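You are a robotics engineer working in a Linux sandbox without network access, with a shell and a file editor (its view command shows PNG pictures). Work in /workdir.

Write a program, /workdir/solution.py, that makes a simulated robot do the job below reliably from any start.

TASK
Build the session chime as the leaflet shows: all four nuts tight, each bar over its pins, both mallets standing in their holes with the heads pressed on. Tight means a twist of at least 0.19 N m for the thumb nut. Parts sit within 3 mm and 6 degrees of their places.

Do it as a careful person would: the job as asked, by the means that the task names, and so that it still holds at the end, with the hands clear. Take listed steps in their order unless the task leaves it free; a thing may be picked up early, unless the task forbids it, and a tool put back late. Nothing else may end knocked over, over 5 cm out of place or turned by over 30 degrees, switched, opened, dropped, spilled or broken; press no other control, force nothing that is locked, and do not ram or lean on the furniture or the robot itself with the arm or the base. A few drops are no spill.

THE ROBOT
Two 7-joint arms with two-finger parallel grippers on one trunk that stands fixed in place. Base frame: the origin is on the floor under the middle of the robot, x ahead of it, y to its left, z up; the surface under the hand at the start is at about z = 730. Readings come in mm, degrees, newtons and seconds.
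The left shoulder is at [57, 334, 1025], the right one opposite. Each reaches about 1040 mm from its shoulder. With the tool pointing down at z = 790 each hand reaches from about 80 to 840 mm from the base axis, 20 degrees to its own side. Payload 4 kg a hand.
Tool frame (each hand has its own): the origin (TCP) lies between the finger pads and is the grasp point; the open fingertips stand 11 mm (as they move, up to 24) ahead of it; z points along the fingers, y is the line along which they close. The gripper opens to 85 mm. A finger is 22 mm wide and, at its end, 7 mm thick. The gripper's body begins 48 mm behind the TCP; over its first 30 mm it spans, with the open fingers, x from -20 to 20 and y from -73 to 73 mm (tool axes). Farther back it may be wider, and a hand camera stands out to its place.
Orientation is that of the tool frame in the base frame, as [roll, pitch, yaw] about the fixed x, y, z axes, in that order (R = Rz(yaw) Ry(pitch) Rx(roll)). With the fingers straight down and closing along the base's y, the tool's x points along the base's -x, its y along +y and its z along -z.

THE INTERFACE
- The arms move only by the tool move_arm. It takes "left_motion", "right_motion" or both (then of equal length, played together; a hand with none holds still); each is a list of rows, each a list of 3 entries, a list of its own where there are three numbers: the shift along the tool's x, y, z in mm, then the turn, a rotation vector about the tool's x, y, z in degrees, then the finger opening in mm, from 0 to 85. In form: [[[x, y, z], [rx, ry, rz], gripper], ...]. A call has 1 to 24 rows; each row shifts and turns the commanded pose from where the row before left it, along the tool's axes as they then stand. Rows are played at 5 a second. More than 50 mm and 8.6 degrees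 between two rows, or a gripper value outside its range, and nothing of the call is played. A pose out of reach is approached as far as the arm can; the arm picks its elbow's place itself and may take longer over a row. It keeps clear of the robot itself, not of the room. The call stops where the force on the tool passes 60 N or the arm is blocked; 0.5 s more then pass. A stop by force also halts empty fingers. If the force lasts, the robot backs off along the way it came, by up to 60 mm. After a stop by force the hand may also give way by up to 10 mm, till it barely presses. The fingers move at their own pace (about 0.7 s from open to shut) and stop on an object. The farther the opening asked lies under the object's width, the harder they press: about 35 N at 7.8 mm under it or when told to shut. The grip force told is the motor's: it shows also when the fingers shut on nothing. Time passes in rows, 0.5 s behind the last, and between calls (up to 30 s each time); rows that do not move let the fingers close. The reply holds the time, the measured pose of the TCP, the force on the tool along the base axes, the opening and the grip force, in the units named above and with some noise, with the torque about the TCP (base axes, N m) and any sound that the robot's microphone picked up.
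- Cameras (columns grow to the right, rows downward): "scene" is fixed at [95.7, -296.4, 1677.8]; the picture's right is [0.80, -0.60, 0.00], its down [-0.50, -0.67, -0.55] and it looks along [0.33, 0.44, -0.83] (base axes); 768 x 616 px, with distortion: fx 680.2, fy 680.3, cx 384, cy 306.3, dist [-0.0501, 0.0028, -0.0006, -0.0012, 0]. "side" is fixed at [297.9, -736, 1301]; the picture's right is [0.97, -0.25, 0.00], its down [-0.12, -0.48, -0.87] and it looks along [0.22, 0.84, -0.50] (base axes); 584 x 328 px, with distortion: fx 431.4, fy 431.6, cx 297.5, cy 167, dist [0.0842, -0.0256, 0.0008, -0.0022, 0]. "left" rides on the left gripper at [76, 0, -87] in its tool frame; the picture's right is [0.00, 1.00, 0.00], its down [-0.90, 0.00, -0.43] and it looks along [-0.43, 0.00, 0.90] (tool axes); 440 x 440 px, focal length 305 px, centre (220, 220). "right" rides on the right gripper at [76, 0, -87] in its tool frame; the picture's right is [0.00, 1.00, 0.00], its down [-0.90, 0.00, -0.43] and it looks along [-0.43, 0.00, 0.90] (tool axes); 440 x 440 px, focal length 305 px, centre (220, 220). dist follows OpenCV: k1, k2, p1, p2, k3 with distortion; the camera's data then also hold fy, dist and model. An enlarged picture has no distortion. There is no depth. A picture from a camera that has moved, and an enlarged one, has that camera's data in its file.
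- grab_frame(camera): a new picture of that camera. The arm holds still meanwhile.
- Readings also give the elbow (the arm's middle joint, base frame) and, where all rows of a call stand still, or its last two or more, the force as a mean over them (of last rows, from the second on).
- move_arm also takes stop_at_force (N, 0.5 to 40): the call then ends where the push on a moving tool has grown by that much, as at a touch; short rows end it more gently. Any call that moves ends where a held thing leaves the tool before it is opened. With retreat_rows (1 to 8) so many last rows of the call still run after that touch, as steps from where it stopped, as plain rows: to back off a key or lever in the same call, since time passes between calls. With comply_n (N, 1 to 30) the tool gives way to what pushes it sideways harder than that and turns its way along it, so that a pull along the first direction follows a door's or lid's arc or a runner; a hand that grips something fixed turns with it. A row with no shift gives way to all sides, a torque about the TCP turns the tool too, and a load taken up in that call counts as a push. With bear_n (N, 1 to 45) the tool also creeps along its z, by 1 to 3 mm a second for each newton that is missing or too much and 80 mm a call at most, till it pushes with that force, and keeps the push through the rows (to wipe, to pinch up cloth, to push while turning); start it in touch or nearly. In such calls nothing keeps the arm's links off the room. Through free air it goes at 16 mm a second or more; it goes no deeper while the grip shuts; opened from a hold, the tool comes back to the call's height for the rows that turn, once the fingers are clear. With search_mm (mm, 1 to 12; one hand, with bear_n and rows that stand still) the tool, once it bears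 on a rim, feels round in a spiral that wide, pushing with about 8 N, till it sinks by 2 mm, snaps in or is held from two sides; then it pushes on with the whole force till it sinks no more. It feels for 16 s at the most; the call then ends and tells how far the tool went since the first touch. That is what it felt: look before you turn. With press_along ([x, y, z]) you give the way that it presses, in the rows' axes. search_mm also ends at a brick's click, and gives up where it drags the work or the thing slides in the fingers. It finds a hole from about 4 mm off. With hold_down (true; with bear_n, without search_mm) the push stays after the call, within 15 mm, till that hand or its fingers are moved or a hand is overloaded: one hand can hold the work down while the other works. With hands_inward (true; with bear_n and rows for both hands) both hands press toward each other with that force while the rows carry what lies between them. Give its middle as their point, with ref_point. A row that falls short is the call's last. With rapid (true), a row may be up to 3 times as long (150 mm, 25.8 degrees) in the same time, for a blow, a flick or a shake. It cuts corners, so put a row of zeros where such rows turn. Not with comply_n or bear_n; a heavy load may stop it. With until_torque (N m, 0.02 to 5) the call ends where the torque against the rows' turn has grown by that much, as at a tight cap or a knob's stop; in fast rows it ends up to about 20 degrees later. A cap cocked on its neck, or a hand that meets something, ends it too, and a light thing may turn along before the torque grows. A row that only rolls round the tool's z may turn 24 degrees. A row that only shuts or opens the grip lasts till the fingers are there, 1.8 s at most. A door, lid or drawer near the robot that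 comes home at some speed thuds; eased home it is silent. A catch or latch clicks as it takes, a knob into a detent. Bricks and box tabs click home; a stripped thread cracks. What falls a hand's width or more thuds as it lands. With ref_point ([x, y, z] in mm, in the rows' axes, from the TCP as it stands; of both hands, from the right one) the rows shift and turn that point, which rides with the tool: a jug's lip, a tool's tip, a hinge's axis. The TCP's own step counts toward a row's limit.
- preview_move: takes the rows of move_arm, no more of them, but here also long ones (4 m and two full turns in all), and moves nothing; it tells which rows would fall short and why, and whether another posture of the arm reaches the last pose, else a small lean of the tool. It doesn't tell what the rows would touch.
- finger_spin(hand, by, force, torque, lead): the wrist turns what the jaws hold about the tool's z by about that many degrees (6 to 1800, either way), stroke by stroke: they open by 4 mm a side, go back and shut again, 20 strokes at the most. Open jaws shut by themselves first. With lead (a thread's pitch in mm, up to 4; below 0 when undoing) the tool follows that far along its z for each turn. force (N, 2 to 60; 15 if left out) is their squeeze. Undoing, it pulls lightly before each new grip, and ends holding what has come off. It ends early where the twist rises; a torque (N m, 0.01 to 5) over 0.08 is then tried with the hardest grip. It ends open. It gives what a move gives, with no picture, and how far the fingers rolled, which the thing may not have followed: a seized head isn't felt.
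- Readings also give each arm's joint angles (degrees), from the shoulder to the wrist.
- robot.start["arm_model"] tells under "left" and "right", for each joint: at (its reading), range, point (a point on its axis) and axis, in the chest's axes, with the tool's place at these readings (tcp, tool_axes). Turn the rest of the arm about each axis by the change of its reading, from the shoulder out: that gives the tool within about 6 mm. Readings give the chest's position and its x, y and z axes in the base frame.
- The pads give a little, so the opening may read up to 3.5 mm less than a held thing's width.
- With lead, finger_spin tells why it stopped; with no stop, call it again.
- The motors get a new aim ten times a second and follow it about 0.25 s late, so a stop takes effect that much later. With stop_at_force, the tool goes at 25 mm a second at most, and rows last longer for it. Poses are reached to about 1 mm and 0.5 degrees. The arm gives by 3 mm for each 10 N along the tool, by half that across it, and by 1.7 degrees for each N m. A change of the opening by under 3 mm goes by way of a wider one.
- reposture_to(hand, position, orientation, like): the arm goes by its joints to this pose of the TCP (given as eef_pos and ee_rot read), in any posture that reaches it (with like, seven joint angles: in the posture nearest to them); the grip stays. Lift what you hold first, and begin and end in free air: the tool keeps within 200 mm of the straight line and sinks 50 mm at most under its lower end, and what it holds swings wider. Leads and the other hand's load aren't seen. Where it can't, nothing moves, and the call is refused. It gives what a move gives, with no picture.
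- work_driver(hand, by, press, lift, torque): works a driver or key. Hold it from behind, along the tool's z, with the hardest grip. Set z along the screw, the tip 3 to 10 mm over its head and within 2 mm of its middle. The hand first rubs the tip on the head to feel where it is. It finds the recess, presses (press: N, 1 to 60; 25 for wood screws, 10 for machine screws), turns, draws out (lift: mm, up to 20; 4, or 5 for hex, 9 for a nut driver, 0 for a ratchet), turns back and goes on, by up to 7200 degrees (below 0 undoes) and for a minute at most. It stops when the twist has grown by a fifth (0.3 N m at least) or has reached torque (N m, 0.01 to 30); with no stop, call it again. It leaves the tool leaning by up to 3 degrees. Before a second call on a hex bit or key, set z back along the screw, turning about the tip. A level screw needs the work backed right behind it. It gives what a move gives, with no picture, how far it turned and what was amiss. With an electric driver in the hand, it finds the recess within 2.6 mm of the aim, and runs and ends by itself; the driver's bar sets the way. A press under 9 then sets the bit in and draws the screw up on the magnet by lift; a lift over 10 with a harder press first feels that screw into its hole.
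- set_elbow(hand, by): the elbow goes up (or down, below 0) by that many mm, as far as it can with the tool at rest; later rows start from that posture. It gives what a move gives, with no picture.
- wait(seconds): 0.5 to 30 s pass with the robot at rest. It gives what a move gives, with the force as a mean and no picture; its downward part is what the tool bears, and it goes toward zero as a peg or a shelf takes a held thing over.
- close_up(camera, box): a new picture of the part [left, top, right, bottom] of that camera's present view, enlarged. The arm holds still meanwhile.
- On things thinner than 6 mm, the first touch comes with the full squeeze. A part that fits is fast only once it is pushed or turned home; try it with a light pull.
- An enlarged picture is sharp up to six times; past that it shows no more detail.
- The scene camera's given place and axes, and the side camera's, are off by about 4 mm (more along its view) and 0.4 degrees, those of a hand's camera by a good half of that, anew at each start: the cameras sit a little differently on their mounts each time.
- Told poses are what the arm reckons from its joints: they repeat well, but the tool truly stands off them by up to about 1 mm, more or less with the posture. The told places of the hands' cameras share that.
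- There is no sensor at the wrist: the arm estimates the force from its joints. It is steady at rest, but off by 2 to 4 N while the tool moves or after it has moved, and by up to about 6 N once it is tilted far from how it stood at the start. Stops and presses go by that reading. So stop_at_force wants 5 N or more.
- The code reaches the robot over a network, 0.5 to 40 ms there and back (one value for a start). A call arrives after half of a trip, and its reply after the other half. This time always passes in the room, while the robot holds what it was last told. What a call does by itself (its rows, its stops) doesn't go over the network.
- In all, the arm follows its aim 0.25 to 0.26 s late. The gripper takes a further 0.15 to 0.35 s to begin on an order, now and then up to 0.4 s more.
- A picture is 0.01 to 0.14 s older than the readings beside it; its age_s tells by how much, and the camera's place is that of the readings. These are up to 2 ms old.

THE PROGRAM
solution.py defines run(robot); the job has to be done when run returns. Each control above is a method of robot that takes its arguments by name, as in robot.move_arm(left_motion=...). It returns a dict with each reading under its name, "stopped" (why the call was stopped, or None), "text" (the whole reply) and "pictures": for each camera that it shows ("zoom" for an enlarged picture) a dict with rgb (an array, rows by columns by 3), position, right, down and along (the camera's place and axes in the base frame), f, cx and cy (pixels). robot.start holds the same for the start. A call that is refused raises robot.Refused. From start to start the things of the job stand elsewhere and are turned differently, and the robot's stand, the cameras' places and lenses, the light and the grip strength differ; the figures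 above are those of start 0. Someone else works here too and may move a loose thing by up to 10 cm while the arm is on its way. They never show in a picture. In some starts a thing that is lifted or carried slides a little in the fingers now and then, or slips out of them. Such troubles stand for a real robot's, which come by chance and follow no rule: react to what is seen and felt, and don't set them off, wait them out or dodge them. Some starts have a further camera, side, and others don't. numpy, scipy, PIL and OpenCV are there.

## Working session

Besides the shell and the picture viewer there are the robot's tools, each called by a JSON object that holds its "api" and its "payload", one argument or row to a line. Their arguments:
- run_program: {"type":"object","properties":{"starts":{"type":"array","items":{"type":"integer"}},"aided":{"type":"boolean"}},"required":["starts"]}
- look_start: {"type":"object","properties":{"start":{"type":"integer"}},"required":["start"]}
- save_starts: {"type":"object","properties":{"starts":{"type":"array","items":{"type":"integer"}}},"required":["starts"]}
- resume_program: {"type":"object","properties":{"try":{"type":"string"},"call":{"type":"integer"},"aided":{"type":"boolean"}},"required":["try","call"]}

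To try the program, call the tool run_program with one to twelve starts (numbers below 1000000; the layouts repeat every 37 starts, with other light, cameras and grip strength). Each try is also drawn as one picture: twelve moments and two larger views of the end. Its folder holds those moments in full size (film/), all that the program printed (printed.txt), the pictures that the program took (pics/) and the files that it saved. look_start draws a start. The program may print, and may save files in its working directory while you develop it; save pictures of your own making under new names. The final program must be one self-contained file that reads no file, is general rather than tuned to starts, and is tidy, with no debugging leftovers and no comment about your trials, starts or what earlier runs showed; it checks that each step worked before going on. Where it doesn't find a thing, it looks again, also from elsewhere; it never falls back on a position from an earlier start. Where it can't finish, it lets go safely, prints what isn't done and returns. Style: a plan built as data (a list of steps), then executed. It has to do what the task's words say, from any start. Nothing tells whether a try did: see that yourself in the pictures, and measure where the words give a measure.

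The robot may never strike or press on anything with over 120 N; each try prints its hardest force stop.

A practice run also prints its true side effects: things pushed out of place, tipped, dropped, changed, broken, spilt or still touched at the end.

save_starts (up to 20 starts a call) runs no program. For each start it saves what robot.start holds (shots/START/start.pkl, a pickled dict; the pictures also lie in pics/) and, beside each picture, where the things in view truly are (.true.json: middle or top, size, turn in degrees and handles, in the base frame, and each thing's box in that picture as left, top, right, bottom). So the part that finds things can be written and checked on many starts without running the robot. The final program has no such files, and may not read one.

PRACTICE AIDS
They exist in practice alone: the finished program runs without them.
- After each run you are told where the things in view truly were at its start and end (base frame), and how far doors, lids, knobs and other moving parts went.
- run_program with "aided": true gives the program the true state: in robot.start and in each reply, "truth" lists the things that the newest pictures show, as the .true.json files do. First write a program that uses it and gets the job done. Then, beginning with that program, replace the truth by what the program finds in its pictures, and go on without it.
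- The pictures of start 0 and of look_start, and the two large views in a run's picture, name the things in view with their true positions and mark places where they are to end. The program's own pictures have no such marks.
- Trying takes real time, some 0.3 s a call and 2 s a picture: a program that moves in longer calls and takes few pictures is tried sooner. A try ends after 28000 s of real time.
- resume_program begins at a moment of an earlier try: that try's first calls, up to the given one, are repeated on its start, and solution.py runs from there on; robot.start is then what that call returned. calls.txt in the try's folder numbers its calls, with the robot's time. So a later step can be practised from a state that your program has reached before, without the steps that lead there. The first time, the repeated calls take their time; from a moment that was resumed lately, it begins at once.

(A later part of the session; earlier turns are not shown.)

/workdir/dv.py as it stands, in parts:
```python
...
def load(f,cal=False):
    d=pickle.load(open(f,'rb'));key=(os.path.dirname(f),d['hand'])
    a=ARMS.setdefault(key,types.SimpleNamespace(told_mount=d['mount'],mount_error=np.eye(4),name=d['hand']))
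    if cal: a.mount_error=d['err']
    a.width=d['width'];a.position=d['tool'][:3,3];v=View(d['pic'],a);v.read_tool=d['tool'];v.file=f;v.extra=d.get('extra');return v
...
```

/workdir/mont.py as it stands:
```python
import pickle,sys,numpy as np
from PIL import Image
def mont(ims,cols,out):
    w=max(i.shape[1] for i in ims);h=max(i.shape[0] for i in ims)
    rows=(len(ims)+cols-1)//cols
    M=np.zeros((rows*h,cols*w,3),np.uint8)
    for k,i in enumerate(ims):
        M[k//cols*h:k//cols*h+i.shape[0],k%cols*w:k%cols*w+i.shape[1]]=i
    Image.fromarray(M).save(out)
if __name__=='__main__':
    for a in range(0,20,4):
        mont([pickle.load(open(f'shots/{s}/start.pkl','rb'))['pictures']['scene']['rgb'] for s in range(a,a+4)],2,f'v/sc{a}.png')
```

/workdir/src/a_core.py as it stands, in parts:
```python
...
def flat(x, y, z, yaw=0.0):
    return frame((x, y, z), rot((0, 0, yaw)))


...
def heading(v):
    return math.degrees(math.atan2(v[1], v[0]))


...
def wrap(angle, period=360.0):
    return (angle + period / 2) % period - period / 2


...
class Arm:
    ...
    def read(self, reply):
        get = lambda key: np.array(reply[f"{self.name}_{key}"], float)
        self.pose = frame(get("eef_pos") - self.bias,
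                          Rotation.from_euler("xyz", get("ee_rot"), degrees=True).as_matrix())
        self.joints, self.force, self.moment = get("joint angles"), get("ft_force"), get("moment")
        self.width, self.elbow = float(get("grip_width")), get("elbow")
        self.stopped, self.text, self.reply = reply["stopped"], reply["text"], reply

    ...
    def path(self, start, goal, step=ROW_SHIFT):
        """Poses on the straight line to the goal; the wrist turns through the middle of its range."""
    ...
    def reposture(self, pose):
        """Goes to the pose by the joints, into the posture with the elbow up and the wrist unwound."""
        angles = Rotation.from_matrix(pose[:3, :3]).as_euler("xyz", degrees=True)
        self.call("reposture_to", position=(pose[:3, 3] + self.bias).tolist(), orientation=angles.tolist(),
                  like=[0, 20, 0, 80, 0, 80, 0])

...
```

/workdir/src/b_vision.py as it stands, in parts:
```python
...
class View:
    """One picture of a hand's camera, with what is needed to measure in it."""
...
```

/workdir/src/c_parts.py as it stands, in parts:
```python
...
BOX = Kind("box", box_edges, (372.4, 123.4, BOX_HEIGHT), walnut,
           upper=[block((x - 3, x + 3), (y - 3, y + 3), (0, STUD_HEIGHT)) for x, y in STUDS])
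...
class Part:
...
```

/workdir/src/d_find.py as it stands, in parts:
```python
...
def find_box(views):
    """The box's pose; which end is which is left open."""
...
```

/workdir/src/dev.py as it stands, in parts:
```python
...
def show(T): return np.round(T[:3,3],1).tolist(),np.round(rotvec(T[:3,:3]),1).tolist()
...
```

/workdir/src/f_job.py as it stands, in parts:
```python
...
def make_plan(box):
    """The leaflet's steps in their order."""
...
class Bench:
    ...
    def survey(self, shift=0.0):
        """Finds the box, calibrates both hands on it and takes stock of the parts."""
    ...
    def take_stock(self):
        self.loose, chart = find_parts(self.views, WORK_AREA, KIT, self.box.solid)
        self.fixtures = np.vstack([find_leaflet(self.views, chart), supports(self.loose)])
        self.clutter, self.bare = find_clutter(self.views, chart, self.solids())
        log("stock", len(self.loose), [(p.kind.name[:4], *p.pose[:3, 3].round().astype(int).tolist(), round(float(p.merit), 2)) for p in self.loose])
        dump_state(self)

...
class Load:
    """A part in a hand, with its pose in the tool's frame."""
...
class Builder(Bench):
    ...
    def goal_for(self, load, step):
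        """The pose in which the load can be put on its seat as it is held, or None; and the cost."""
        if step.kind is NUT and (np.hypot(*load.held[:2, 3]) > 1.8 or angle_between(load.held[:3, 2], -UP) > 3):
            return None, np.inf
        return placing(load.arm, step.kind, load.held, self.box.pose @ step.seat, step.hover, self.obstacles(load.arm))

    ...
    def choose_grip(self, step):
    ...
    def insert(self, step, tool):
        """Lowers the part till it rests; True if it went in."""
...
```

```bash
cd /workdir; cat src/f_job.py
```

```text
# ---------------------------------------------------------------- the plan

# seat: the part's pose in the box's frame. entry: how far above it the part meets its pins or hole.
# hover: the height from which the hand camera sees both the part and its place.
Step = namedtuple("Step", "title kind seat entry hover")


def make_plan(box):
    """The leaflet's steps in their order."""
    def between(a, b, height):
        return flat(*(vec(*a) + b) / 2, height, heading(vec(*b) - a))

    def from_the_left(points):
        return sorted(points, key=lambda point: -apply(box, (*point, 0))[1])

    rails = [between(*STUDS[i:i + 2], RAIL_HEIGHT) for i in (0, 2)]
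    pins = [[apply(rail, (PIN_PITCH * i, 0, 0))[:2] for rail in rails] for i in range(-3, 4)]
    holes, stick_top = from_the_left(MALLET_HOLES), STICK_LENGTH - HOLE_DEPTH
    return ([Step(f"rail {i + 1}", RAIL, seat, STUD_HEIGHT, 28) for i, seat in enumerate(rails)]
            + [Step(f"thumb nut {i + 1}", NUT, flat(*stud, RAIL_HEIGHT + NUT_HEIGHT), STUD_HEIGHT - RAIL_HEIGHT, 33)
               for i, stud in enumerate(from_the_left(STUDS))]
            + [Step(bar.name, bar, between(*pair, RAIL_HEIGHT + FELT + BAR_HEIGHT), PIN_HEIGHT - FELT, 26)
               for bar, pair in zip(BARS, pins)]
            + [Step(f"mallet stick {i + 1}", STICK, flat(*hole, stick_top), HOLE_DEPTH, 44)
               for i, hole in enumerate(holes)]
            + [Step(f"mallet head {i + 1}", HEAD, flat(*hole, stick_top - TENON + HEAD_HEIGHT), TENON, 42)
               for i, hole in enumerate(holes)])


# ---------------------------------------------------------------- the bench: what is where, and getting about

LANES = {"left": (380, 120), "right": (-360, -110)}


class Bench:
    def __init__(self, robot):
        self.arms = [Arm(robot, name) for name in ("left", "right")]
        self.views = [View(robot.start["pictures"][arm.name], arm) for arm in self.arms]
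        self.box = None
        self.loose, self.fitted = [], {}
        self.fixtures, self.clutter, self.bare = NOTHING, NOTHING, None
        self.load = None

    def things(self):
        fitted = [Part(kind, self.box.pose @ pose) for kind, pose in self.fitted.values()]
        return [self.box] + fitted + self.loose if self.box else []

    def solids(self, without=None):
        return np.vstack([self.fixtures] + [thing.solid for thing in self.things() if thing is not without])

    def other(self, arm):
        return self.arms[arm is self.arms[0]]

    def obstacles(self, arm, without=None):
        return np.vstack([self.solids(without), self.clutter, posed(self.other(arm).rest, hand_solid(85))])

    def park(self, arm):
        if not arm.resting():
            self.move(arm, arm.ready)
            arm.go(arm.rest)

    def travel(self, arm, goal, opening=None):
        """Takes the hand to the goal, with the other one out of the way."""
        self.park(self.other(arm))
        if arm.resting():
            arm.go(arm.ready)
        self.move(arm, goal, opening)

    def move(self, arm, goal, opening=None):
        load = self.load if self.load and self.load.arm is arm else None
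        solid = hand_solid(round(max(arm.width, opening or 0)))
        if load:
            solid = np.vstack([solid, posed(load.held, load.kind.solid)])
        goals, margin = safe_way(arm, goal, solid, np.vstack([self.obstacles(arm), TABLE_TOP]))
        trace_way(goals, margin)
        if margin < 0:
            raise Trouble("no free way for the hand")
        arm.raise_elbow()
        arm.go(*goals, opening=opening, step=30 if load else ROW_SHIFT)
        arm.raise_elbow()

    def viewpoint(self, arm, point, distance, twist=0.0):
        """A pose in reach and in the clear from which to see the point, or None."""
        azimuth = arm.azimuth(point)
        for tilt, more in itertools.product((0, 10, -10, 20, -20, 30, 40, 50), (0, 60)):
            tool = aimed(arm, point, distance + more, azimuth + twist, lean(azimuth, tilt))
            if arm.reaches(tool, 8) and gap(posed(tool, hand_solid(85)), self.obstacles(arm)) > 25:
                return tool
        return None

    def look_round(self, arm, point, distance, twists, points=None, opening=85):
        """Pictures of the point from several sides, enlarged round the points if any are given."""
        views = []
        for twist in twists:
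            tool = self.viewpoint(arm, point, distance, twist)
            if tool is not None:
                self.travel(arm, tool, None if self.load else opening)
                views.append(arm.look(points))
                dump(views[-1], "round")
        return views

    def nearest_arm(self, point):
        return min(self.arms, key=lambda arm: np.linalg.norm((point - arm.shoulder)[:2]))

    # Looking round

    def scan(self, shift=0.0):
        """Pictures of the whole table from high above it."""
        views = []
        for arm in self.arms:
            outer, inner = LANES[arm.name]
            for x, y, z, tilt in ((460, outer, 1120, 4), (620, outer, 1100, 32), (620, inner, 1100, 32),
                                  (460, inner, 1120, 4)):
                self.travel(arm, frame((x + shift / 2, y - shift * arm.side, z), tool_rotation(0, lean(0, tilt))), 85)
                views.append(arm.look())
                dump(views[-1], "survey")
        return views

    def box_views(self, arm, twists):
        return [view for end, turns in ((-150, twists), (150, twists[::-1]))
                for view in self.look_round(arm, apply(self.box.pose, (end, 0, 0)), 290, turns,
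                                            apply(self.box.pose, corners((end - 45, end + 45), (-62, 62), (0,))), PAD_OPENING)]

    def calibrate(self, arm):
        """Corrects the arm's camera by the box; returns the box's pose as that arm sees it."""
        views = self.box_views(arm, (-80, 80))
        pads = arm.look(apply(arm.pose, corners((11,), (-28, 28), (-15, 21))), 4)
        dump(pads, "fing")
        guesses = [self.box.pose @ flat(0, 0, 0, flip) for flip in (0, 180)]
        fits = [[fit([view], box_edges, guess, (10, 10, 0, 0, 0, 0), 1.5, (8, 8, 4, 0.3, 0.3, 1.5)) for view in views]
                for guess in guesses]
        flip = np.argmax([sum(share for _, share in way) for way in fits])
        good = [(view, pose) for view, (pose, share) in zip(views, fits[flip]) if share > 0.6]
        log("calibration", arm.name, [[round(float(fit[1]), 2) for fit in way] for way in fits])
        if len(good) < 2:
            raise Trouble("the box is not where it was seen")
        return fit_mount(arm, pads, good, guesses[flip])

    def survey(self, shift=0.0):
        """Finds the box, calibrates both hands on it and takes stock of the parts."""
        self.views += self.scan(shift)
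        pose, share = find_box(self.views)
        if share < 0.25:
            raise Trouble("the box was not found")
        self.box = Part(BOX, pose)
        self.take_stock()
        seen = {}
        for arm in self.arms[::-1]:
            seen[arm] = self.box.pose = self.calibrate(arm)
        along = sum(pose[:3, 0] for pose in seen.values())
        self.box.pose = flat(*np.mean([pose[:2, 3] for pose in seen.values()], 0), TABLE + BOX_HEIGHT, heading(along))
        for arm, pose in seen.items():
            arm.correct(pose[:3, 3] - self.box.pose[:3, 3])
            log("box", arm.name, show(pose), "bias", arm.bias.round(2))
        self.take_stock()
        if len(self.loose) < sum(KIT.values()):
            self.views += self.scan(shift + 70)
            self.take_stock()

    def take_stock(self):
        self.loose, chart = find_parts(self.views, WORK_AREA, KIT, self.box.solid)
        self.fixtures = np.vstack([find_leaflet(self.views, chart), supports(self.loose)])
        self.clutter, self.bare = find_clutter(self.views, chart, self.solids())
        log("stock", len(self.loose), [(p.kind.name[:4], *p.pose[:3, 3].round().astype(int).tolist(), round(float(p.merit), 2)) for p in self.loose])
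        dump_state(self)

    def search(self, kind, point):
        """Looks for a part that is not where it was: round the point first, then all over the table."""
        point = vec(*point[:2], TABLE)
        views = self.look_round(self.nearest_arm(point), point, 400, (-100, 0, 100))
        if self.examine(views, (point[0] - 260, point[0] + 260, point[1] - 260, point[1] + 260), kind):
            return
        if not self.examine(views + self.scan(), WORK_AREA, kind):
            raise Trouble(f"a {kind.name} was not found")

    def examine(self, views, area, kind):
        """Takes a close look at the likely places in the pictures; True if the part lies at one."""
        size = 14 + np.linalg.norm(kind.corners[0] * (1, 1, 0.75))
        for place in glimpses(views, area, kind, self.things())[:4] if views else []:
            spot = place[:3, 3]
            near = self.look_round(self.nearest_arm(spot), spot, 200 + size / 2, (-110, 0, 110),
                                   spot + size * corners((-0.8, 0.8), (-0.8, 0.8), (0,)))
            if len(near) < 2:
                continue
            dump_locate(near, kind, place, self.solids())
            pose, share = locate(near, kind, place, self.solids())
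            log("LOCATE", kind.name, "%.2f" % share, show(pose), "middle", Part(kind, pose).middle.round(1), "tilt %.0f" % angle_between(pose[:3, 2], UP))
            if share > 0.5:
                self.loose.append(Part(kind, pose))
                return True
        return False

    # The box

    def chime_edges(self):
        """The model of the box with the parts that are fitted to it."""
        parts = [Part(BOX, np.eye(4))] + [Part(kind, pose) for kind, pose in self.fitted.values()]

        @functools.lru_cache(None)
        def edges(*eye):
            rows = []
            for part in parts:
                own = turned(part.kind.edges, part.pose)(vec(*eye))
                others = np.vstack([NOTHING] + [other.solid for other in parts[1:] if other is not part])
                if part.kind in (BOX, RAIL):
                    rows.append(own[~shaded(own[:, :3], vec(*eye), others)])
            return np.vstack(rows)
        return lambda eye: edges(*np.round(eye / 5) * 5)

    def box_in(self, view, hidden):
        """The box's pose as this close picture shows it."""
        pose, share = fit([view], self.chime_edges(), self.box.pose, (3, 3, 0, 0, 0, 0), 1.0,
                          (1.0, 1.0, 0.25, 0, 0, 0.15), hidden)
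        log("box check %.2f" % share, show(inv(self.box.pose) @ pose))
        if share < 0.5:
            raise BoxMoved("the box is not where it was")
        return pose

    def find_box_again(self, arm):
        views = self.look_round(arm, self.box.pose[:3, 3], 330, (-60, 60))
        model = self.chime_edges()
        hidden = np.vstack([NOTHING] + [posed(view.tool @ self.load.held, self.load.kind.solid) for view in views if self.load])
        guesses = [sweep(views, model, self.box.pose @ flat(x, y, 0, yaw), (36, 36, 0, 0, 0, 4), 4, hidden)
                   for x, y, yaw in corners((0, -70, 70), (0, -70, 70), (0, -9, 9, -18, 18))]
        pose, share = max((refine(views, model, guess, (5, 5, 0.25, 0, 0, 3), 5, hidden) for guess in guesses),
                          key=lambda fit: fit[1])
        log("BOX AGAIN %.2f" % share, show(inv(self.box.pose) @ pose))
        if share > 0.4:
            self.box.pose = flat(*pose[:2, 3], TABLE + BOX_HEIGHT, heading(pose[:, 0]))


# ---------------------------------------------------------------- the work

class Load:
    """A part in a hand, with its pose in the tool's frame."""

    def __init__(self, arm, kind, held):
        self.arm, self.kind, self.held = arm, kind, held

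    @property
    def pose(self):
        return self.arm.pose @ self.held

    def in_hand(self):
        return self.kind.grip - 5 < self.arm.width < self.kind.grip + 7


NUT_TORQUE, NUT_PITCH, NUT_TURN = 0.28, 1.0, 2150.0
# Where a part does not go in at once, it is tried a little beside: along, across and turned.
PROBES = [(0, 0, 0), (0, 0, 0), (1.6, 0, 0), (-1.6, 0, 0), (0, 1.6, 0), (0, -1.6, 0), (0, 0, 0.6), (0, 0, -0.6)]


class Builder(Bench):
    def __init__(self, robot):
        super().__init__(robot)
        self.missing = []

    def carry_out(self, step, tries=12):
        trouble = None
        for _ in range(tries):
            try:
                if trouble:
                    trouble, last = None, trouble
                    self.recover(step, last)
                if not self.load:
                    self.restock(step.kind)
                    self.pick_up(self.choose_grip(step))
                if self.goal_for(self.load, step)[0] is None:
                    self.set_down(step)
                    continue
                self.place(step)
                return True
            except Trouble as new:
                note(f"{step.title}: {new}")
                trouble = new
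        return False

    def recover(self, step, trouble):
        load = self.load
        if load and not load.in_hand():
            self.missing.append((load.kind, load.pose[:3, 3]))
            self.load = None
        elif isinstance(trouble, BoxMoved):
            self.find_box_again(load.arm)
        elif load and load.kind is not STICK:
            self.set_down(step)

    def restock(self, kind):
        """Looks for the parts that were lost, and for one of this kind if none is known."""
        if not self.missing and all(part.kind is not kind for part in self.loose):
            self.missing.append((kind, self.box.pose[:3, 3]))
        while self.missing:
            self.search(*self.missing.pop())

    # Choosing

    def goal_for(self, load, step):
        """The pose in which the load can be put on its seat as it is held, or None; and the cost."""
        if step.kind is NUT and (np.hypot(*load.held[:2, 3]) > 1.8 or angle_between(load.held[:3, 2], -UP) > 3):
            return None, np.inf
        return placing(load.arm, step.kind, load.held, self.box.pose @ step.seat, step.hover, self.obstacles(load.arm))

    def detour(self, grip):
        """The cost of putting the part down again to take it with a better grip."""
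        kind = grip.part.kind
        if kind is not STICK and laying(kind, grip.held, True) is not None:
            return 45
        upside_down = kind.round and grip.part.pose[2, 2] < -0.5
        return 90 if upside_down and laying(kind, grip.held, False) is not None else np.inf

    def choose_grip(self, step):
        goal = apply(self.box.pose, step.seat[:3, 3])
        parts = [part for part in self.loose if part.kind is step.kind]
        options = [(cost + 0.02 * np.linalg.norm(part.middle - goal), (arm, part, R, offset))
                   for part in parts for arm in self.arms for cost, R, offset in approaches(arm, part)]
        obstacles = functools.lru_cache(None)(self.obstacles)

        def extra_cost(option, bound):
            grip = Grip(*option)
            cost = grip.cost()
            if cost < bound:
                cost += crowding(room(grip.tool, grip.opening, obstacles(grip.arm, grip.part)))
            if cost < bound:
                cost += min(self.goal_for(Load(grip.arm, step.kind, grip.held), step)[1], self.detour(grip))
            return cost

        option, cost = cheapest(options, extra_cost)
        if option is None:
            raise Trouble(f"no {step.kind.name} can be gripped")
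        grip = Grip(*option)
        log("GRIP", step.title, grip.arm.name, show(grip.part.pose), "cost %.0f tilt %.0f roll %.0f skew %.0f bite %.1f off %.0f of %d" % (cost, angle_between(grip.tool[:3, 2], -UP), grip.roll, grip.skew, grip.bite, option[3], len(options)))
        return grip

    # Picking up

    def sight(self, arm, part, reach):
        """Measures a loose part from close by."""
        view = arm.look(apply(part.pose, part.kind.corners), reach + 5)
        dump(view, "sight", (part.kind.name, part.pose))
        pose, share = match([view], part, reach, 1.0, self.solids(part))
        log("sight %.2f" % share, show(inv(part.pose) @ pose))
        if share < 0.5:
            self.loose.remove(part)
            self.missing.append((part.kind, part.middle))
            arm.go(backed(arm.aim, part.kind.depth + 10))
            raise Trouble(f"the {part.kind.name} is not where it was")
        part.pose = pose

    def pick_up(self, grip):
        arm, part, kind = grip.arm, grip.part, grip.part.kind
        self.travel(arm, backed(grip.tool, kind.depth + LOOK_OVER), grip.opening)
        self.sight(arm, part, 8)
        standoff = kind.depth + 14
        arm.go(backed(part.pose @ grip.relative, standoff), step=20)
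        self.sight(arm, part, 3)
        tool = part.pose @ grip.relative
        arm.settle(backed(tool, standoff), [(0, 0, 20)], 0.45 if kind is NUT else 0.9)
        if arm.feel(standoff * tool[:3, 2], step=3):
            short = (tool[:3, 3] - arm.position) @ tool[:3, 2]
            arm.go(backed(arm.aim, 1.2 if short < 2.5 else standoff))
            if short >= 2.5:
                raise Trouble("the fingers met something on the way in")
        self.sight(arm, part, 2)
        held = inv(arm.pose) @ part.pose @ grip.relative @ grip.held
        arm.grip(0)
        self.loose.remove(part)
        self.load = Load(arm, kind, held)
        if not self.load.in_hand():
            arm.grip(grip.opening)
            arm.go(backed(arm.aim, standoff))
            raise Trouble("the fingers did not close on the part")
        arm.go(shifted(arm.aim, 12 * UP), step=4)
        arm.go(shifted(arm.aim, (LIFT - 12) * UP), step=12)
        self.measure_load(roll=grip.roll, slide=6 + 0.3 * grip.skew)

    def measure_load(self, also=(), roll=0.0, slide=5.0):
        """Finds how the part lies in the hand now; the picture also shows the given points."""
        load = self.load
        if not load.in_hand():
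            raise Trouble("the part slipped out")
        view = load.arm.look(np.vstack([apply(load.pose, load.kind.corners), *also]), 12)
        dump(view, "held", (load.kind.name, load.held))
        # The part can slide and swivel between the pads, so it is fitted in the frame of their middle.
        pads = view.tool @ frame((0, 0, fingertip(load.kind.grip) - load.kind.band / 2))
        attitude = inv(pads) @ view.tool @ load.held
        model = turned(load.kind.edges, attitude)
        for spans, step, loose in (((slide, 0, 3, roll, 4, 0), 1.0, (0.5 + slide / 10, 0.5, 0.6, 0.6 + roll, 0.7, 0.6)),
                                   ((24, 0, 12, 0, 24, 0), 2.5, (8, 0.5, 5, 1.5 + roll, 8, 0.6))):
            pose, share = fit([view], model, pads, spans, step, loose)
            log("held %.2f" % share, show(inv(pads) @ pose), "H", show(inv(view.tool) @ pose @ attitude)[0])
            if share > 0.6:
                load.held = inv(view.tool) @ pose @ attitude
                return view
        raise Trouble("cannot tell how the part lies in the hand")

    # Putting down

    def let_go(self):
        arm, kind = self.load.arm, self.load.kind
        self.load = None
        arm.grip(kind.grip + (12 if kind.round else 5))
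        arm.go(backed(arm.aim, kind.depth + 8), step=8)
        arm.go(backed(arm.aim, LOOK_OVER - 8), opening=45)

    def set_down(self, step):
        """Puts the load on a bare spot from which it can be taken to its seat with a better grip."""
        load, kind = self.load, self.load.kind
        arm, obstacles = load.arm, self.obstacles(load.arm)
        upright = laying(kind, load.held, True) is not None
        laid = laying(kind, load.held, upright)
        if laid is None:
            raise Trouble("the part cannot be put down as it is held")
        above = lambda point, height, yaw=0: frame(point + height * UP, tool_rotation(yaw))
        goal = apply(self.box.pose, step.seat[:3, 3])
        takers = [other for other in self.arms if other.reaches(above(goal, 80))] or [self.nearest_arm(goal)]
        spots = self.bare[(np.round(self.bare[:, :2] / CELL) % 15 == 0).all(1)] * (1, 1, 0)
        options = [(np.linalg.norm((spot - arm.position)[:2]) + 0.3 * np.linalg.norm((spot - goal)[:2]) + abs(turn),
                    flat(*spot, arm.twist(arm.pose) + arm.azimuth(spot) + turn) @ laid)
                   for spot in spots
                   if spot[0] > 310 and abs(spot[1]) < 400 and any(other.reaches(above(spot, TABLE + 100), 25) for other in takers)
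                   for turn in range(-150, 181, 30)]

        def extra_cost(tool, bound):
            part = Part(kind, tool @ load.held)
            regrips = [above(part.middle, 20, heading(part.pose[:, 0]) + turn) for turn in (0, 180)]
            fine = (within_range(arm, tool, shifted(tool, LIFT * UP))
                    and gap(part.solid, obstacles, 70) > (32 if upright else 65)
                    and all(gap(posed(regrip, hand_solid(45)), obstacles) > 12 for regrip in regrips)
                    and room(tool, kind.grip + 12, obstacles) > 4
                    and apply(part.pose, kind.corners)[:, 0].min() > 260)
            return 4 * posture_cost(arm, tool) if fine else np.inf

        tool, _ = cheapest(options, extra_cost)
        if tool is None:
            raise Trouble("no free spot on the table")
        log("SET DOWN", show(tool @ load.held), "upright" if upright else "on its side")
        self.travel(arm, shifted(tool, 22 * UP))
        arm.feel(-26 * UP, 6)
        if not load.in_hand():
            raise Trouble("the part slipped out")
        axis = UP if upright else unit(load.pose[:3, 2] * (1, 1, 0))
        middle = vec(*Part(kind, load.pose).middle[:2], TABLE + (kind.height if upright else kind.width) / 2)
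        self.loose.append(Part(kind, frame(middle + kind.height / 2 * axis, rot(swing(load.pose[:3, 2], axis)) @ load.pose[:3, :3])))
        self.let_go()

    def seat_now(self, step, view):
        """The seat's pose as this picture shows it."""
        hidden = posed(self.load.pose, step.kind.solid)
        if step.kind is not HEAD:
            return self.box_in(view, hidden) @ step.seat
        foot = self.box.pose @ step.seat @ frame((0, 0, TENON - HEAD_HEIGHT - STICK_LENGTH + HOLE_DEPTH))
        standing = frame((0, 0, STICK_LENGTH - HOLE_DEPTH))
        pose, share = fit([view], turned(stick_edges, standing), foot, (2, 2, 0, 2, 2, 0), 0.8, (1, 1, 0.25, 1.2, 1.2, 0),
                          np.vstack([hidden, self.box.solid]))
        log("stick %.2f" % share, show(inv(foot) @ pose), "top", show(inv(foot @ standing) @ pose @ standing)[0])
        if share < 0.5:
            raise BoxMoved("the stick is not where it was")
        return frame(apply(pose @ standing, (0, 0, -TENON)) + HEAD_HEIGHT * UP, self.box.pose[:3, :3])

    def place(self, step):
        load, kind = self.load, step.kind
        arm = load.arm
        goal = self.goal_for(load, step)[0]
        turn = inv(self.box.pose @ step.seat) @ goal
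        self.travel(arm, shifted(goal @ inv(load.held), step.hover * UP))
        for along, across, yaw in PROBES[:6 if kind.round else None]:
            place = apply(goal, corners((-20, 20), (-20, 20), (-kind.height - (45 if kind is HEAD else 0),)))
            view = self.measure_load([place])
            goal = self.seat_now(step, view) @ turn
            if self.goal_for(load, step)[0] is None:
                raise Trouble("the part has slid too far in the fingers")
            tool = goal @ flat(along, across, 0, yaw) @ inv(load.held)
            arm.settle(shifted(tool, (step.entry + 3) * UP), apply(load.held, kind.mouths))
            if self.insert(step, tool):
                break
            arm.go(shifted(arm.aim, (tool[2, 3] + step.hover - arm.aim[2, 3]) * UP), step=8)
        else:
            raise Trouble("the part does not go onto its seat")
        if kind is NUT:
            self.tighten(arm)
        self.let_go()
        self.inspect(arm, step, goal)

    def insert(self, step, tool):
        """Lowers the part till it rests; True if it went in."""
        arm, kind = self.load.arm, step.kind
        rest = {NUT: step.entry - 2, HEAD: step.entry - 6}.get(kind, 0.0)
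        arm.feel((tool[2, 3] + rest - 5 - arm.aim[2, 3]) * UP, step=1.2 if kind in (NUT, HEAD) else 2.0)
        if not self.load.in_hand():
            raise Trouble("the part slipped out")
        left = arm.position[2] - tool[2, 3] - rest
        log("INSERT left %.1f" % left, (arm.position - tool[:3, 3])[:2].round(2))
        if left > (1.5 if kind is NUT else 3.0):
            return False
        if kind is HEAD:
            arm.play([arm.aim] * 12, bear_n=16, press_along=(-UP @ arm.aim[:3, :3]).tolist())
            log("PRESS left %.1f" % (arm.position[2] - tool[2, 3]), arm.text[-400:])
        return True

    def tighten(self, arm):
        """Runs the nut down till the twist has risen."""
        turned = 0.0
        while turned < 2 * NUT_TURN:
            arm.call("finger_spin", by=900, force=20, torque=NUT_TORQUE, lead=NUT_PITCH)
            turned += abs(arm.reply["fingers rolled"])
            if arm.stopped:
                break
        log("SPIN", turned, arm.stopped)
        arm.opening = arm.width

    def inspect(self, arm, step, goal):
        """Checks that the part sits in its place."""
        kind = step.kind
        view = arm.look(apply(goal, kind.corners), 10)
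        dump(view, "placed", (kind.name, goal))
        pose, share = fit([view], kind.edges, goal, (3, 3, 3 if kind.round else 0, 0, 0, 0), 1.0,
                          (2, 2, 2, 1.5, 1.5, 0 if kind.round else 1), self.solids())
        off = inv(goal) @ pose
        log("PLACED", step.title, "%.2f" % share, show(off))
        if share < 0.45:
            self.missing.append((kind, goal[:3, 3]))
            raise Trouble("the part does not sit in its place")
        self.fitted[step.title] = kind, step.seat


def run(robot):
    robot = Counted(robot)
    builder = Builder(robot)
    for arm in builder.arms:
        arm.reposture(arm.ready)
    builder.survey()
    for step in make_plan(builder.box.pose):
        if not builder.carry_out(step):
            note("not done:", step.title)
            break
    for arm in builder.arms:
        builder.park(arm)
    finish(builder)
```

```bash
cd /workdir; cat src/dev.py src/x_fast.py dv.py pk.py t14.py t15.py t16.py; ls runs; ps aux | head -30; free -m
```

```text
import pickle, time as _time
_LOG=open('log.txt','w'); _T0=_time.time(); _N=[0]; _EL=[0,0]
def log(*a):
    print(*a,file=_LOG,flush=True)
def note(*a):
    log('NOTE',*a); print(f'#{_N[0]}',' '.join(map(str,a))[:90])
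def show(T): return np.round(T[:3,3],1).tolist(),np.round(rotvec(T[:3,:3]),1).tolist()
def trace_way(goals,margin): log('  way',len(goals),'z %.0f margin %.0f'%(goals[0][2,3],margin))
def trace(arm,what):
    y,t=yaw_and_tilt(arm.pose[:3,:3]); _EL[0]=max(_EL[0],arm.elbow[1]); _EL[1]=min(_EL[1],arm.elbow[1])
    heard=[l for l in arm.text.split('\n') if l.startswith('heard')]
    log(f'  #{_N[0]} {arm.name[0]}',np.round(arm.position,1).tolist(),'yaw %.1f tilt %.1f'%(y,np.linalg.norm(t)),'F',arm.force.tolist(),'w',arm.width,'el',np.round(arm.elbow).astype(int).tolist(),'j',np.round(arm.joints).astype(int).tolist(),'tw %.0f'%arm.twist(arm.pose),what or '',(arm.stopped or '')[:90],*heard)
class Counted:
    def __init__(s,r):
        s._r=r; s.start=r.start; s.Refused=r.Refused
        if 'truth' in r.start: pickle.dump(r.start['truth'],open('truth.pkl','wb'))
    def __getattr__(s,n):
        f=getattr(s._r,n)
        def g(**k):
            _N[0]+=1
            r=f(**k); s.last=r
            return r
        return g
def dump(view,tag,extra=None):
    pickle.dump(dict(pic=view.picture,tool=view.tool,width=view.opening,hand=view.arm.name,mount=view.arm.told_mount,err=view.arm.mount_error,extra=extra),open(f'v{_N[0]:04d}_{tag}.pkl','wb'))
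def finish(b):
    print('fitted',len(b.fitted),'real %.0f s'%(_time.time()-_T0),'cpu %.0f'%_time.process_time(),'elbows %.0f %.0f'%tuple(_EL),'rss',__import__('resource').getrusage(0).ru_maxrss//1000)
def dump_state(b):
    pickle.dump(dict(box=b.box.pose,loose=[(p.kind.name,p.pose) for p in b.loose],fixtures=b.fixtures,clutter=b.clutter,bare=b.bare[::7].astype('f4')),open('state.pkl','wb'))
def dump_locate(views,kind,place,hidden):
    pickle.dump(dict(n=len(views),kind=kind.name,place=place,hidden=hidden),open(f'l{_N[0]:04d}.pkl','wb'))

def _short(self, arm):
    arm.call("finger_spin", by=120, force=20, torque=NUT_TORQUE, lead=NUT_PITCH)
    arm.opening = arm.width
Builder.tighten = _short
def run(robot):
    robot = Counted(robot)
    builder = Builder(robot)
    builder.survey()
    for step in make_plan(builder.box.pose):
        try:
            if not builder.carry_out(step, 3):
                note("not done:", step.title)
                builder.missing = []
                if step.kind in (RAIL,): break
        except Trouble as t:
            note("FATAL", step.title, t)
            break
    for arm in builder.arms:
        builder.park(arm)
    finish(builder)
import pickle,glob,types,sys,os
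import numpy as np
from PIL import Image
from mont import mont
src=''.join(open(f).read() for f in sorted(glob.glob('/workdir/src/[a-e]_*.py')))
exec(compile(src,'lib','exec'),globals())
ARMS={}
def load(f,cal=False):
    d=pickle.load(open(f,'rb'));key=(os.path.dirname(f),d['hand'])
    a=ARMS.setdefault(key,types.SimpleNamespace(told_mount=d['mount'],mount_error=np.eye(4),name=d['hand']))
    if cal: a.mount_error=d['err']
    a.width=d['width'];a.position=d['tool'][:3,3];v=View(d['pic'],a);v.read_tool=d['tool'];v.file=f;v.extra=d.get('extra');return v
def loads(run,tag,cal=False): return [load(f,cal) for f in sorted(glob.glob(f'/workdir/runs/{run}/v*_{tag}.pkl'))]
def truth(run):
    T={}
    for t in pickle.load(open(f'/workdir/runs/{run}/truth.pkl','rb')): T.setdefault(t['name'],[]).append(t)
    return T
def rect(v,pose,x0,x1,y0,y1,s,grid=10,gain=1):
    X,Y=np.meshgrid(np.arange(x0,x1,1/s),np.arange(y1,y0,-1/s))
    im=sample(v.rgb,v.project(apply(pose,np.stack([X,Y,0*X],-1))))
    im=np.clip(im*float(gain),0,255).astype('u1').copy()
    if grid:
      for x in range(int(np.ceil(x0/grid))*grid,x1,grid):
        for y in range(int(np.ceil(y0/grid))*grid,y1,grid): cv2.circle(im,(int((x-x0)*s),int((y1-y)*s)),1,(0,255,255),-1)
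        if x%(2*grid)==0: cv2.putText(im,str(x),(int((x-x0)*s)-10,10),0,.35,(0,255,0))
      for y in range(int(np.ceil(y0/grid))*grid,y1,grid):
        if y%(2*grid)==0: cv2.putText(im,str(y),(0,int((y1-y)*s)+3),0,.35,(0,255,0))
    return im
def over(v,items,k=1,gain=1):
    im=cv2.resize(np.clip(v.rgb*float(gain),0,255).astype('u1'),None,fx=k,fy=k,interpolation=cv2.INTER_CUBIC)
    for model,pose in items:
        r,p,n=visible_edges(v,model,pose)
        for q in (p+.5)*k-.5: 
            x,y=np.round(q).astype(int);im[y:y+1+(k>1),x:x+1+(k>1)]=(0,255,255)
    return im
import sys,pickle
from mont import mont
out=sys.argv[1];cols=int(sys.argv[2])
mont([pickle.load(open(f,'rb'))['pic']['rgb'] for f in sys.argv[3:]],cols,out)
from t9 import *
import time
RUNS=['009_start%d'%s for s in(1,4,5,7,8,11,17,18)]
NAME={'rail':'pin rail','nut':'thumb nut','stick':'mallet stick','box':'sound box'}
ims=[]
for run in RUNS:
    V=loads(run,'survey');T=truth(run);t0=time.time()
    B,sh=find_box(V);b=T['sound box'][0];out=[f"box {sh:.2f} E{np.linalg.norm(B[:2,3]-b['centre'][:2]):.0f} {wrap(heading(B[:,0])-b['yaw']):.0f}"]
    calib(run);parts,C=find_parts(V,WORK_AREA,KIT,posed(B,BOX.solid))
    for kind,n in KIT.items():
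        P=[p for p in parts if p.kind is kind];tt=T.get(NAME.get(kind.name,kind.name),[])
        err=max([min([np.linalg.norm(p.pose[:2,3]-t['centre'][:2]) for t in tt] or [0]) for p in P] or [99])
        rest=max([m for m,p in find_parts.all if p.kind is kind and all(gap(posed(p.pose, block((-4, 4), (-4, 4), (-20, 20))),q.solid)>0 for q in parts)] or [0])
        out.append(f"{kind.name[:3]} {min([p.merit for p in P] or [0]):.2f}/{rest:.2f}"+(f" E{err:.0f}" if err>3 else '')+(' MISSING' if len(P)<n else ''))
    known=np.vstack([find_leaflet(V,C),posed(B,BOX.solid),supports(parts)]+[p.solid for p in parts]);cl,bare=find_clutter(V,C,known)
    print(run,'%.0fs'%(time.time()-t0),len(cl),'; '.join(out))
    im=np.clip(np.exp(C.colour@np.linalg.inv(OPPONENT).T)*np.array([160,140,110])-14,0,255).astype('u1').copy()
    for B,c in((known,(0,255,255)),(cl,(255,0,0))):
        for b,p in zip(B,block_corners(B)): cv2.polylines(im,[cv2.convexHull(((p[:,:2]-C.origin)/CELL).astype('i4'))],True,c if b[5]<100 or c[0]==0 else (255,0,255))
    q=((bare[:,:2]-C.origin)/CELL).astype(int);q=q[(q%10==0).all(1)];im[q[:,1],q[:,0]]=(0,255,0)
    ims.append(np.ascontiguousarray(im.transpose(1,0,2)[::-1,::-1]))
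mont([cv2.resize(i,None,fx=.75,fy=.75,interpolation=cv2.INTER_AREA) for i in ims],4,'v/a.png')
from dv import *
TR={1:(471,42,95),2:(653,30,-89),3:(641,132,-90),4:(470,9,172),5:(563,-33,-89),7:(537,-34,-90),14:(550,-42,-103),17:(506,29,95)}
def show(T): return np.round(T[:3,3],1).tolist(),np.round(rotvec(T[:3,:3]),1).tolist()
if __name__=='__main__':
  ims=[]
  for s in (1,14,4,7):
    run=f'013_start{s}'
    V=loads(run,'survey');B,sh=find_box(V);print(s,show(B),round(sh,2),TR[s])
    for hand in ('right','left'):
        Vb=[v for v in loads(run,'box') if v.arm.name==hand]
        if not Vb or (s,hand) in((14,'right'),(4,'left'),(7,'left')): continue
        T=flat(*TR[s][:2],766,TR[s][2])
        for v in Vb: ims.append(over(v,[(box_edges,T)],gain=1.6))
  mont(ims,4,'v/a.png')
from t15 import *
import time
TR[0]=(383,40,-102)
for run in ['012_start0']+[f'013_start{s}' for s in (1,2,3,4,5,7,14,17)]:
    s=int(run.split('start')[1])
    B0=flat(TR[s][0]+3,TR[s][1]-2,766,TR[s][2]+0.8)
    for hand in ('right','left'):
        Vb=[v for v in loads(run,'box') if v.arm.name==hand];P=[v for v in loads(run,'fing') if v.arm.name==hand]
        if not P: continue
        t=time.time()
        fits=[[fit([v],box_edges,B0@flat(0,0,0,flip),(10,10,0,0,0,0),1.5,(8,8,4,0.3,0.3,1.5)) for v in Vb] for flip in (0,180)]
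        B=fit_mount(Vb[0].arm,P[0],[(v,f[0]) for v,f in zip(Vb,fits[0])],B0)
        sh=refine(Vb, box_edges, B, (1, 1, 1, 0, 0, 0.5))[1]
        print(s,hand[0],[[round(f[1],2) for f in F] for F in fits][0],round(max(f[1] for f in fits[1]),2),'%.2f'%sh,(B[:3,3]-(*TR[s][:2],766)).round(1),'%.2f'%heading(B[:,0]),show(Vb[0].arm.mount_error),'%.1fs'%(time.time()-t))
002_start0
003_start0
004_start0
005_start0
006_start0
007_start0
008_start0
008_start6
009_start1
009_start11
009_start14
009_start17
009_start18
009_start3
009_start4
009_start5
009_start7
009_start8
010_start0
011_start0
012_start0
013_start1
013_start14
013_start17
013_start2
013_start3
013_start4
013_start5
013_start7
USER       PID %CPU %MEM    VSZ   RSS TTY      STAT START   TIME COMMAND
root         1  0.3  0.3  65428 13384 ?        S<Ll 18:48   0:27 /process_api --firecracker-init --addr 0.0.0.0:2024 --max-ws-buffer-size 32768 --block-local-connections --log-vsock-port 5002 --control-vsock-port 5001 --listen-vsock-port 2024 --tcp-readiness-only --auth-required
root         2  0.0  0.0      0     0 ?        S    18:48   0:00 [kthreadd]
root         3  0.0  0.0      0     0 ?        S    18:48   0:00 [pool_workqueue_release]
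root         4  0.0  0.0      0     0 ?        I<   18:48   0:00 [kworker/R-rcu_gp]
root         5  0.0  0.0      0     0 ?        I<   18:48   0:00 [kworker/R-sync_wq]
root         6  0.0  0.0      0     0 ?        I<   18:48   0:00 [kworker/R-kvfree_rcu_reclaim]
root         7  0.0  0.0      0     0 ?        I<   18:48   0:00 [kworker/R-slub_flushwq]
root         8  0.0  0.0      0     0 ?        I<   18:48   0:00 [kworker/R-netns]
root        10  0.0  0.0      0     0 ?        I<   18:48   0:00 [kworker/0:0H-kblockd]
root        11  0.0  0.0      0     0 ?        I    18:48   0:02 [kworker/0:1-virtio_vsock]
root        12  0.0  0.0      0     0 ?        I    18:48   0:00 [kworker/u8:0-kvfree_rcu_reclaim]
root        13  0.0  0.0      0     0 ?        I<   18:48   0:00 [kworker/R-mm_percpu_wq]
root        14  0.0  0.0      0     0 ?        S    18:48   0:00 [ksoftirqd/0]
root        15  0.0  0.0      0     0 ?        I    18:48   0:01 [rcu_preempt]
root        16  0.0  0.0      0     0 ?        S    18:48   0:00 [rcu_exp_par_gp_kthread_worker/0]
root        17  0.0  0.0      0     0 ?        S    18:48   0:00 [rcu_exp_gp_kthread_worker]
root        18  0.0  0.0      0     0 ?        S    18:48   0:00 [migration/0]
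root        19  0.0  0.0      0     0 ?        I<   18:48   0:00 [kworker/R-vmap_drain]
root        20  0.0  0.0      0     0 ?        I<   18:48   0:00 [kworker/R-vmap_drain_helpers]
root        21  0.0  0.0      0     0 ?        S    18:48   0:00 [cpuhp/0]
root        22  0.0  0.0      0     0 ?        S    18:48   0:00 [cpuhp/1]
root        23  0.0  0.0      0     0 ?        S    18:48   0:00 [migration/1]
root        24  0.0  0.0      0     0 ?        S    18:48   0:00 [ksoftirqd/1]
root        26  0.0  0.0      0     0 ?        I<   18:48   0:00 [kworker/1:0H-events_highpri]
root        27  0.0  0.0      0     0 ?        S    18:48   0:00 [kdevtmpfs]
root        28  0.0  0.0      0     0 ?        I<   18:48   0:00 [kworker/R-inet_frag_wq]
root        29  0.0  0.0      0     0 ?        I    18:48   0:00 [rcu_tasks_kthread]
root        30  0.0  0.0      0     0 ?        I    18:48   0:00 [rcu_tasks_rude_kthread]
root        31  0.0  0.0      0     0 ?        I    18:48   0:00 [rcu_tasks_trace_kthread]
               total        used        free      shared  buff/cache   available
Mem:            3987         347        3551          13         310        3639
Swap:              0           0           0
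```

```bash
cd /workdir; ls runs/013_start2 | head -30; ls shots/2; cat > t18.py <<'E'
import sys,time,pickle,glob,types,os
os.chdir('/tmp'); sys.path.insert(0,'/workdir')
from mont import mont
src=''.join(open(f).read() for f in sorted(glob.glob('/workdir/src/[a-w]_*.py'))+['/workdir/src/dev.py'])
exec(compile(src,'lib','exec'),globals())
def log(*a): 
    if a[0] in ('GRIP',): print('  ',*a)
def fake(run):
    s=int(run.split('start')[1])
    R=types.SimpleNamespace(start=pickle.load(open(f'/workdir/shots/{s}/start.pkl','rb')))
    b=Builder(R);arms={a.name:a for a in b.arms}
    fs=sorted(glob.glob(f'/workdir/runs/{run}/v*.pkl'))
    b.views=[]
    for f in fs:
        d=pickle.load(open(f,'rb'));a=arms[d['hand']];a.mount_error=d['err']
        if 'survey' in f:
            a.pose=d['tool'];a.width=d['width'];b.views.append(View(d['pic'],a))
    for a in b.arms: a.pose=a.aim=a.ready
    return b
if __name__=='__main__':
  from t15 import TR
  for run in sys.argv[1:]:
    b=fake(run);s=int(run.split('start')[1]);t=time.time()
    pose,sh=find_box(b.views)
    if s in TR and abs(wrap(heading(pose[:,0])-TR[s][2]))>90: pose=pose@flat(0,0,0,180)
    b.box=Part(BOX,pose);b.take_stock()
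    print(run,'box %.2f'%sh,len(b.loose),'min merit %.2f'%min(p.merit for p in b.loose),len(b.clutter),'%.0fs'%(time.time()-t))
    for step in make_plan(pose):
        t=time.time()
        try:
            g=b.choose_grip(step);print('      direct' if b.goal_for(Load(g.arm,step.kind,g.held),step)[0] is not None else '      DETOUR','%.1fs'%(time.time()-t))
            b.loose.remove(g.part)
        except Trouble as e: print('   !!',step.title,e,[show(p.pose)[0] for p in b.loose if p.kind is step.kind],'%.1fs'%(time.time()-t))
        b.fitted[step.title]=step.kind,step.seat
E
python3 t18.py 013_start2 013_start5 2>&1 | paste -s -d' \n' | cut -c1-230
```

```text
calls.txt
film
film.png
log.txt
pics
printed.txt
solution.py
v0005_survey.pkl
v0007_survey.pkl
v0009_survey.pkl
v0011_survey.pkl
v0014_survey.pkl
v0016_survey.pkl
v0018_survey.pkl
v0020_survey.pkl
v0022_box.pkl
v0025_box.pkl
v0027_box.pkl
v0030_box.pkl
v0031_fing.pkl
v0034_box.pkl
v0037_box.pkl
v0039_box.pkl
v0042_box.pkl
v0043_fing.pkl
v0045_sight.pkl
v0047_sight.pkl
v0050_sight.pkl
v0054_held.pkl
v0056_held.pkl
pics
start.pkl
013_start2 box 0.74 17 min merit 0.53 158 10s    GRIP rail 1 left ([770.5, 8.1, 741.9], [-0.0, 0.0, 89.8]) cost 43 tilt 28 roll 0 skew 0 bite 7.6 off 35 of 1050
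      direct 0.6s    GRIP rail 2 left ([819.4, 53.2, 741.9], [-0.0, 0.0, 93.3]) cost 53 tilt 17 roll 12 skew 0 bite 3.4 off 0 of 280
      direct 0.2s    GRIP thumb nut 1 left ([526.0, 25.2, 744.9], [0.0, 0.0, 0.0]) cost 8 tilt 0 roll 0 skew 0 bite 10.0 off 0 of 2106
      direct 0.5s    GRIP thumb nut 2 left ([418.3, -61.9, 744.9], [-0.0, 0.0, 0.0]) cost 11 tilt 0 roll 0 skew 0 bite 10.0 off 0 of 1426
      direct 0.5s    GRIP thumb nut 3 right ([530.7, -348.8, 744.8], [-0.0, 0.0, -0.0]) cost 9 tilt 0 roll 0 skew 0 bite 10.0 off 0 of 710
      direct 0.3s    GRIP thumb nut 4 right ([756.5, -379.8, 744.9], [-0.0, -0.0, 0.0]) cost 74 tilt 13 roll 0 skew 0 bite 10.0 off 0 of 267
      DETOUR 0.2s    GRIP red bar left ([617.2, 343.7, 749.7], [-0.0, -0.0, 99.8]) cost 15 tilt 0 roll 0 skew 0 bite 6.0 off 0 of 1438
      direct 0.2s    GRIP orange bar left ([741.3, 365.5, 750.0], [-0.0, -0.0, 99.9]) cost 20 tilt 0 roll 0 skew 0 bite 6.0 off 0 of 1178
      direct 0.3s    GRIP yellow bar left ([534.3, 329.4, 750.0], [-0.0, -0.0, 99.8]) cost 20 tilt 0 roll 0 skew 0 bite 6.0 off 0 of 1674
      direct 0.4s    GRIP green bar left ([782.5, 372.7, 749.9], [0.0, -0.0, 99.8]) cost 24 tilt 5 roll 3 skew 0 bite 5.3 off 0 of 892
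      direct 0.3s    GRIP blue bar left ([658.7, 351.0, 749.9], [-0.0, -0.0, 99.9]) cost 15 tilt 0 roll 0 skew 0 bite 6.0 off 0 of 1378
      direct 0.2s    GRIP purple bar left ([575.7, 336.6, 749.9], [-0.0, -0.0, 99.8]) cost 16 tilt 0 roll 0 skew 0 bite 6.0 off 0 of 1530
      direct 0.2s    GRIP pink bar right ([471.4, 145.2, 735.8], [0.0, 0.0, 50.3]) cost 14 tilt 0 roll 0 skew 0 bite 4.6 off 0 of 3548
      direct 0.3s    GRIP mallet stick 1 right ([667.6, -254.1, 883.0], [-0.0, 0.0, 0.0]) cost 3 tilt 0 roll 0 skew 0 bite 36.0 off 0 of 676
      direct 0.2s    GRIP mallet stick 2 right ([717.5, -257.0, 883.0], [-0.0, 0.0, 0.0]) cost 3 tilt 0 roll 0 skew 0 bite 36.0 off 0 of 309
      direct 0.1s    GRIP mallet head 1 right ([499.4, -265.2, 751.8], [0.0, 0.0, -0.0]) cost 6 tilt 0 roll 0 skew 0 bite 18.0 off 0 of 672
      direct 0.2s    GRIP mallet head 2 right ([855.7, -270.7, 751.9], [0.0, 0.0, -0.0]) cost 15 tilt 17 roll 0 skew 0 bite 18.0 off 0 of 106
      direct 0.1s 013_start5 box 0.78 17 min merit 0.39 166 10s
   GRIP rail 1 right ([659.2, -67.0, 741.9], [0.0, -0.0, 87.5]) cost 18 tilt 0 roll 0 skew 0 bite 9.5 off 0 of 3608       direct 0.7s
   GRIP rail 2 left ([715.2, 9.7, 741.9], [-0.0, 0.0, 94.1]) cost 20 tilt 5 roll 0 skew 0 bite 9.5 off 0 of 1548       direct 0.4s
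   GRIP thumb nut 1 left ([468.0, 14.2, 744.9], [-0.0, -0.0, 0.0]) cost 7 tilt 0 roll 0 skew 0 bite 10.0 off 0 of 2393       direct 0.4s
   GRIP thumb nut 2 left ([376.4, 10.0, 745.1], [-0.0, -0.0, 0.0]) cost 7 tilt 0 roll 0 skew 0 bite 10.0 off 0 of 1679       direct 0.4s
   GRIP thumb nut 3 right ([439.6, -386.8, 744.8], [0.0, -0.0, 0.0]) cost 8 tilt 0 roll 0 skew 0 bite 10.0 off 0 of 947       direct 0.3s
   GRIP thumb nut 4 right ([350.4, -325.3, 744.8], [0.0, -0.0, 0.0]) cost 8 tilt 0 roll 0 skew 0 bite 10.0 off 0 of 506       direct 0.2s
   GRIP red bar left ([568.8, 254.9, 749.8], [-0.0, -0.0, 91.6]) cost 14 tilt 0 roll 0 skew 0 bite 6.0 off 0 of 1854       direct 0.2s
   GRIP orange bar left ([694.8, 258.1, 749.9], [-0.0, -0.0, 91.4]) cost 20 tilt 0 roll 0 skew 0 bite 6.0 off 0 of 1416       direct 0.3s
   GRIP yellow bar left ([484.9, 252.9, 749.8], [0.0, 0.0, 91.4]) cost 19 tilt 0 roll 0 skew 0 bite 6.0 off 0 of 2188       direct 0.4s
   GRIP green bar left ([736.4, 259.2, 749.9], [0.0, -0.0, 91.3]) cost 15 tilt 0 roll 0 skew 0 bite 6.0 off 0 of 1198       direct 0.2s
   GRIP blue bar left ([610.7, 256.0, 749.6], [-0.0, -0.0, 91.5]) cost 16 tilt 0 roll 0 skew 0 bite 6.0 off 0 of 1706       direct 0.2s
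   GRIP purple bar left ([526.9, 253.9, 749.8], [-0.0, -0.0, 91.5]) cost 17 tilt 0 roll 0 skew 0 bite 6.0 off 0 of 2038       direct 0.3s
   GRIP pink bar left ([829.0, 328.4, 736.0], [-0.0, -0.0, 127.0]) cost 38 tilt 17 roll 0 skew 13 bite 4.1 off 0 of 740       direct 0.3s
   GRIP mallet stick 1 right ([589.5, -321.8, 882.9], [0.0, 0.0, -0.0]) cost 3 tilt 0 roll 0 skew 0 bite 36.0 off 0 of 770       direct 0.1s
   GRIP mallet stick 2 right ([640.0, -318.9, 882.9], [0.0, 0.0, -0.0]) cost 4 tilt 0 roll 0 skew 0 bite 36.0 off 0 of 367       direct 0.1s
   GRIP mallet head 1 right ([757.4, -359.7, 751.9], [-0.0, 0.0, 0.0]) cost 6 tilt 0 roll 0 skew 0 bite 18.0 off 0 of 831       direct 0.2s
   GRIP mallet head 2 right ([501.8, -261.2, 751.6], [0.0, 0.0, 0.0]) cost 13 tilt 13 roll 0 skew 0 bite 18.0 off 0 of 566       direct 0.2s
```

```bash
cd /workdir; python3 - <<'E'
s=open('src/x_fast.py').read()
s=s.replace("    builder.survey()\n","    for arm in builder.arms:\n        arm.reposture(arm.ready)\n    builder.survey()\n")
open('src/x_fast.py','w').write(s)
E
./mk x_fast
```

```text
(no output)
```

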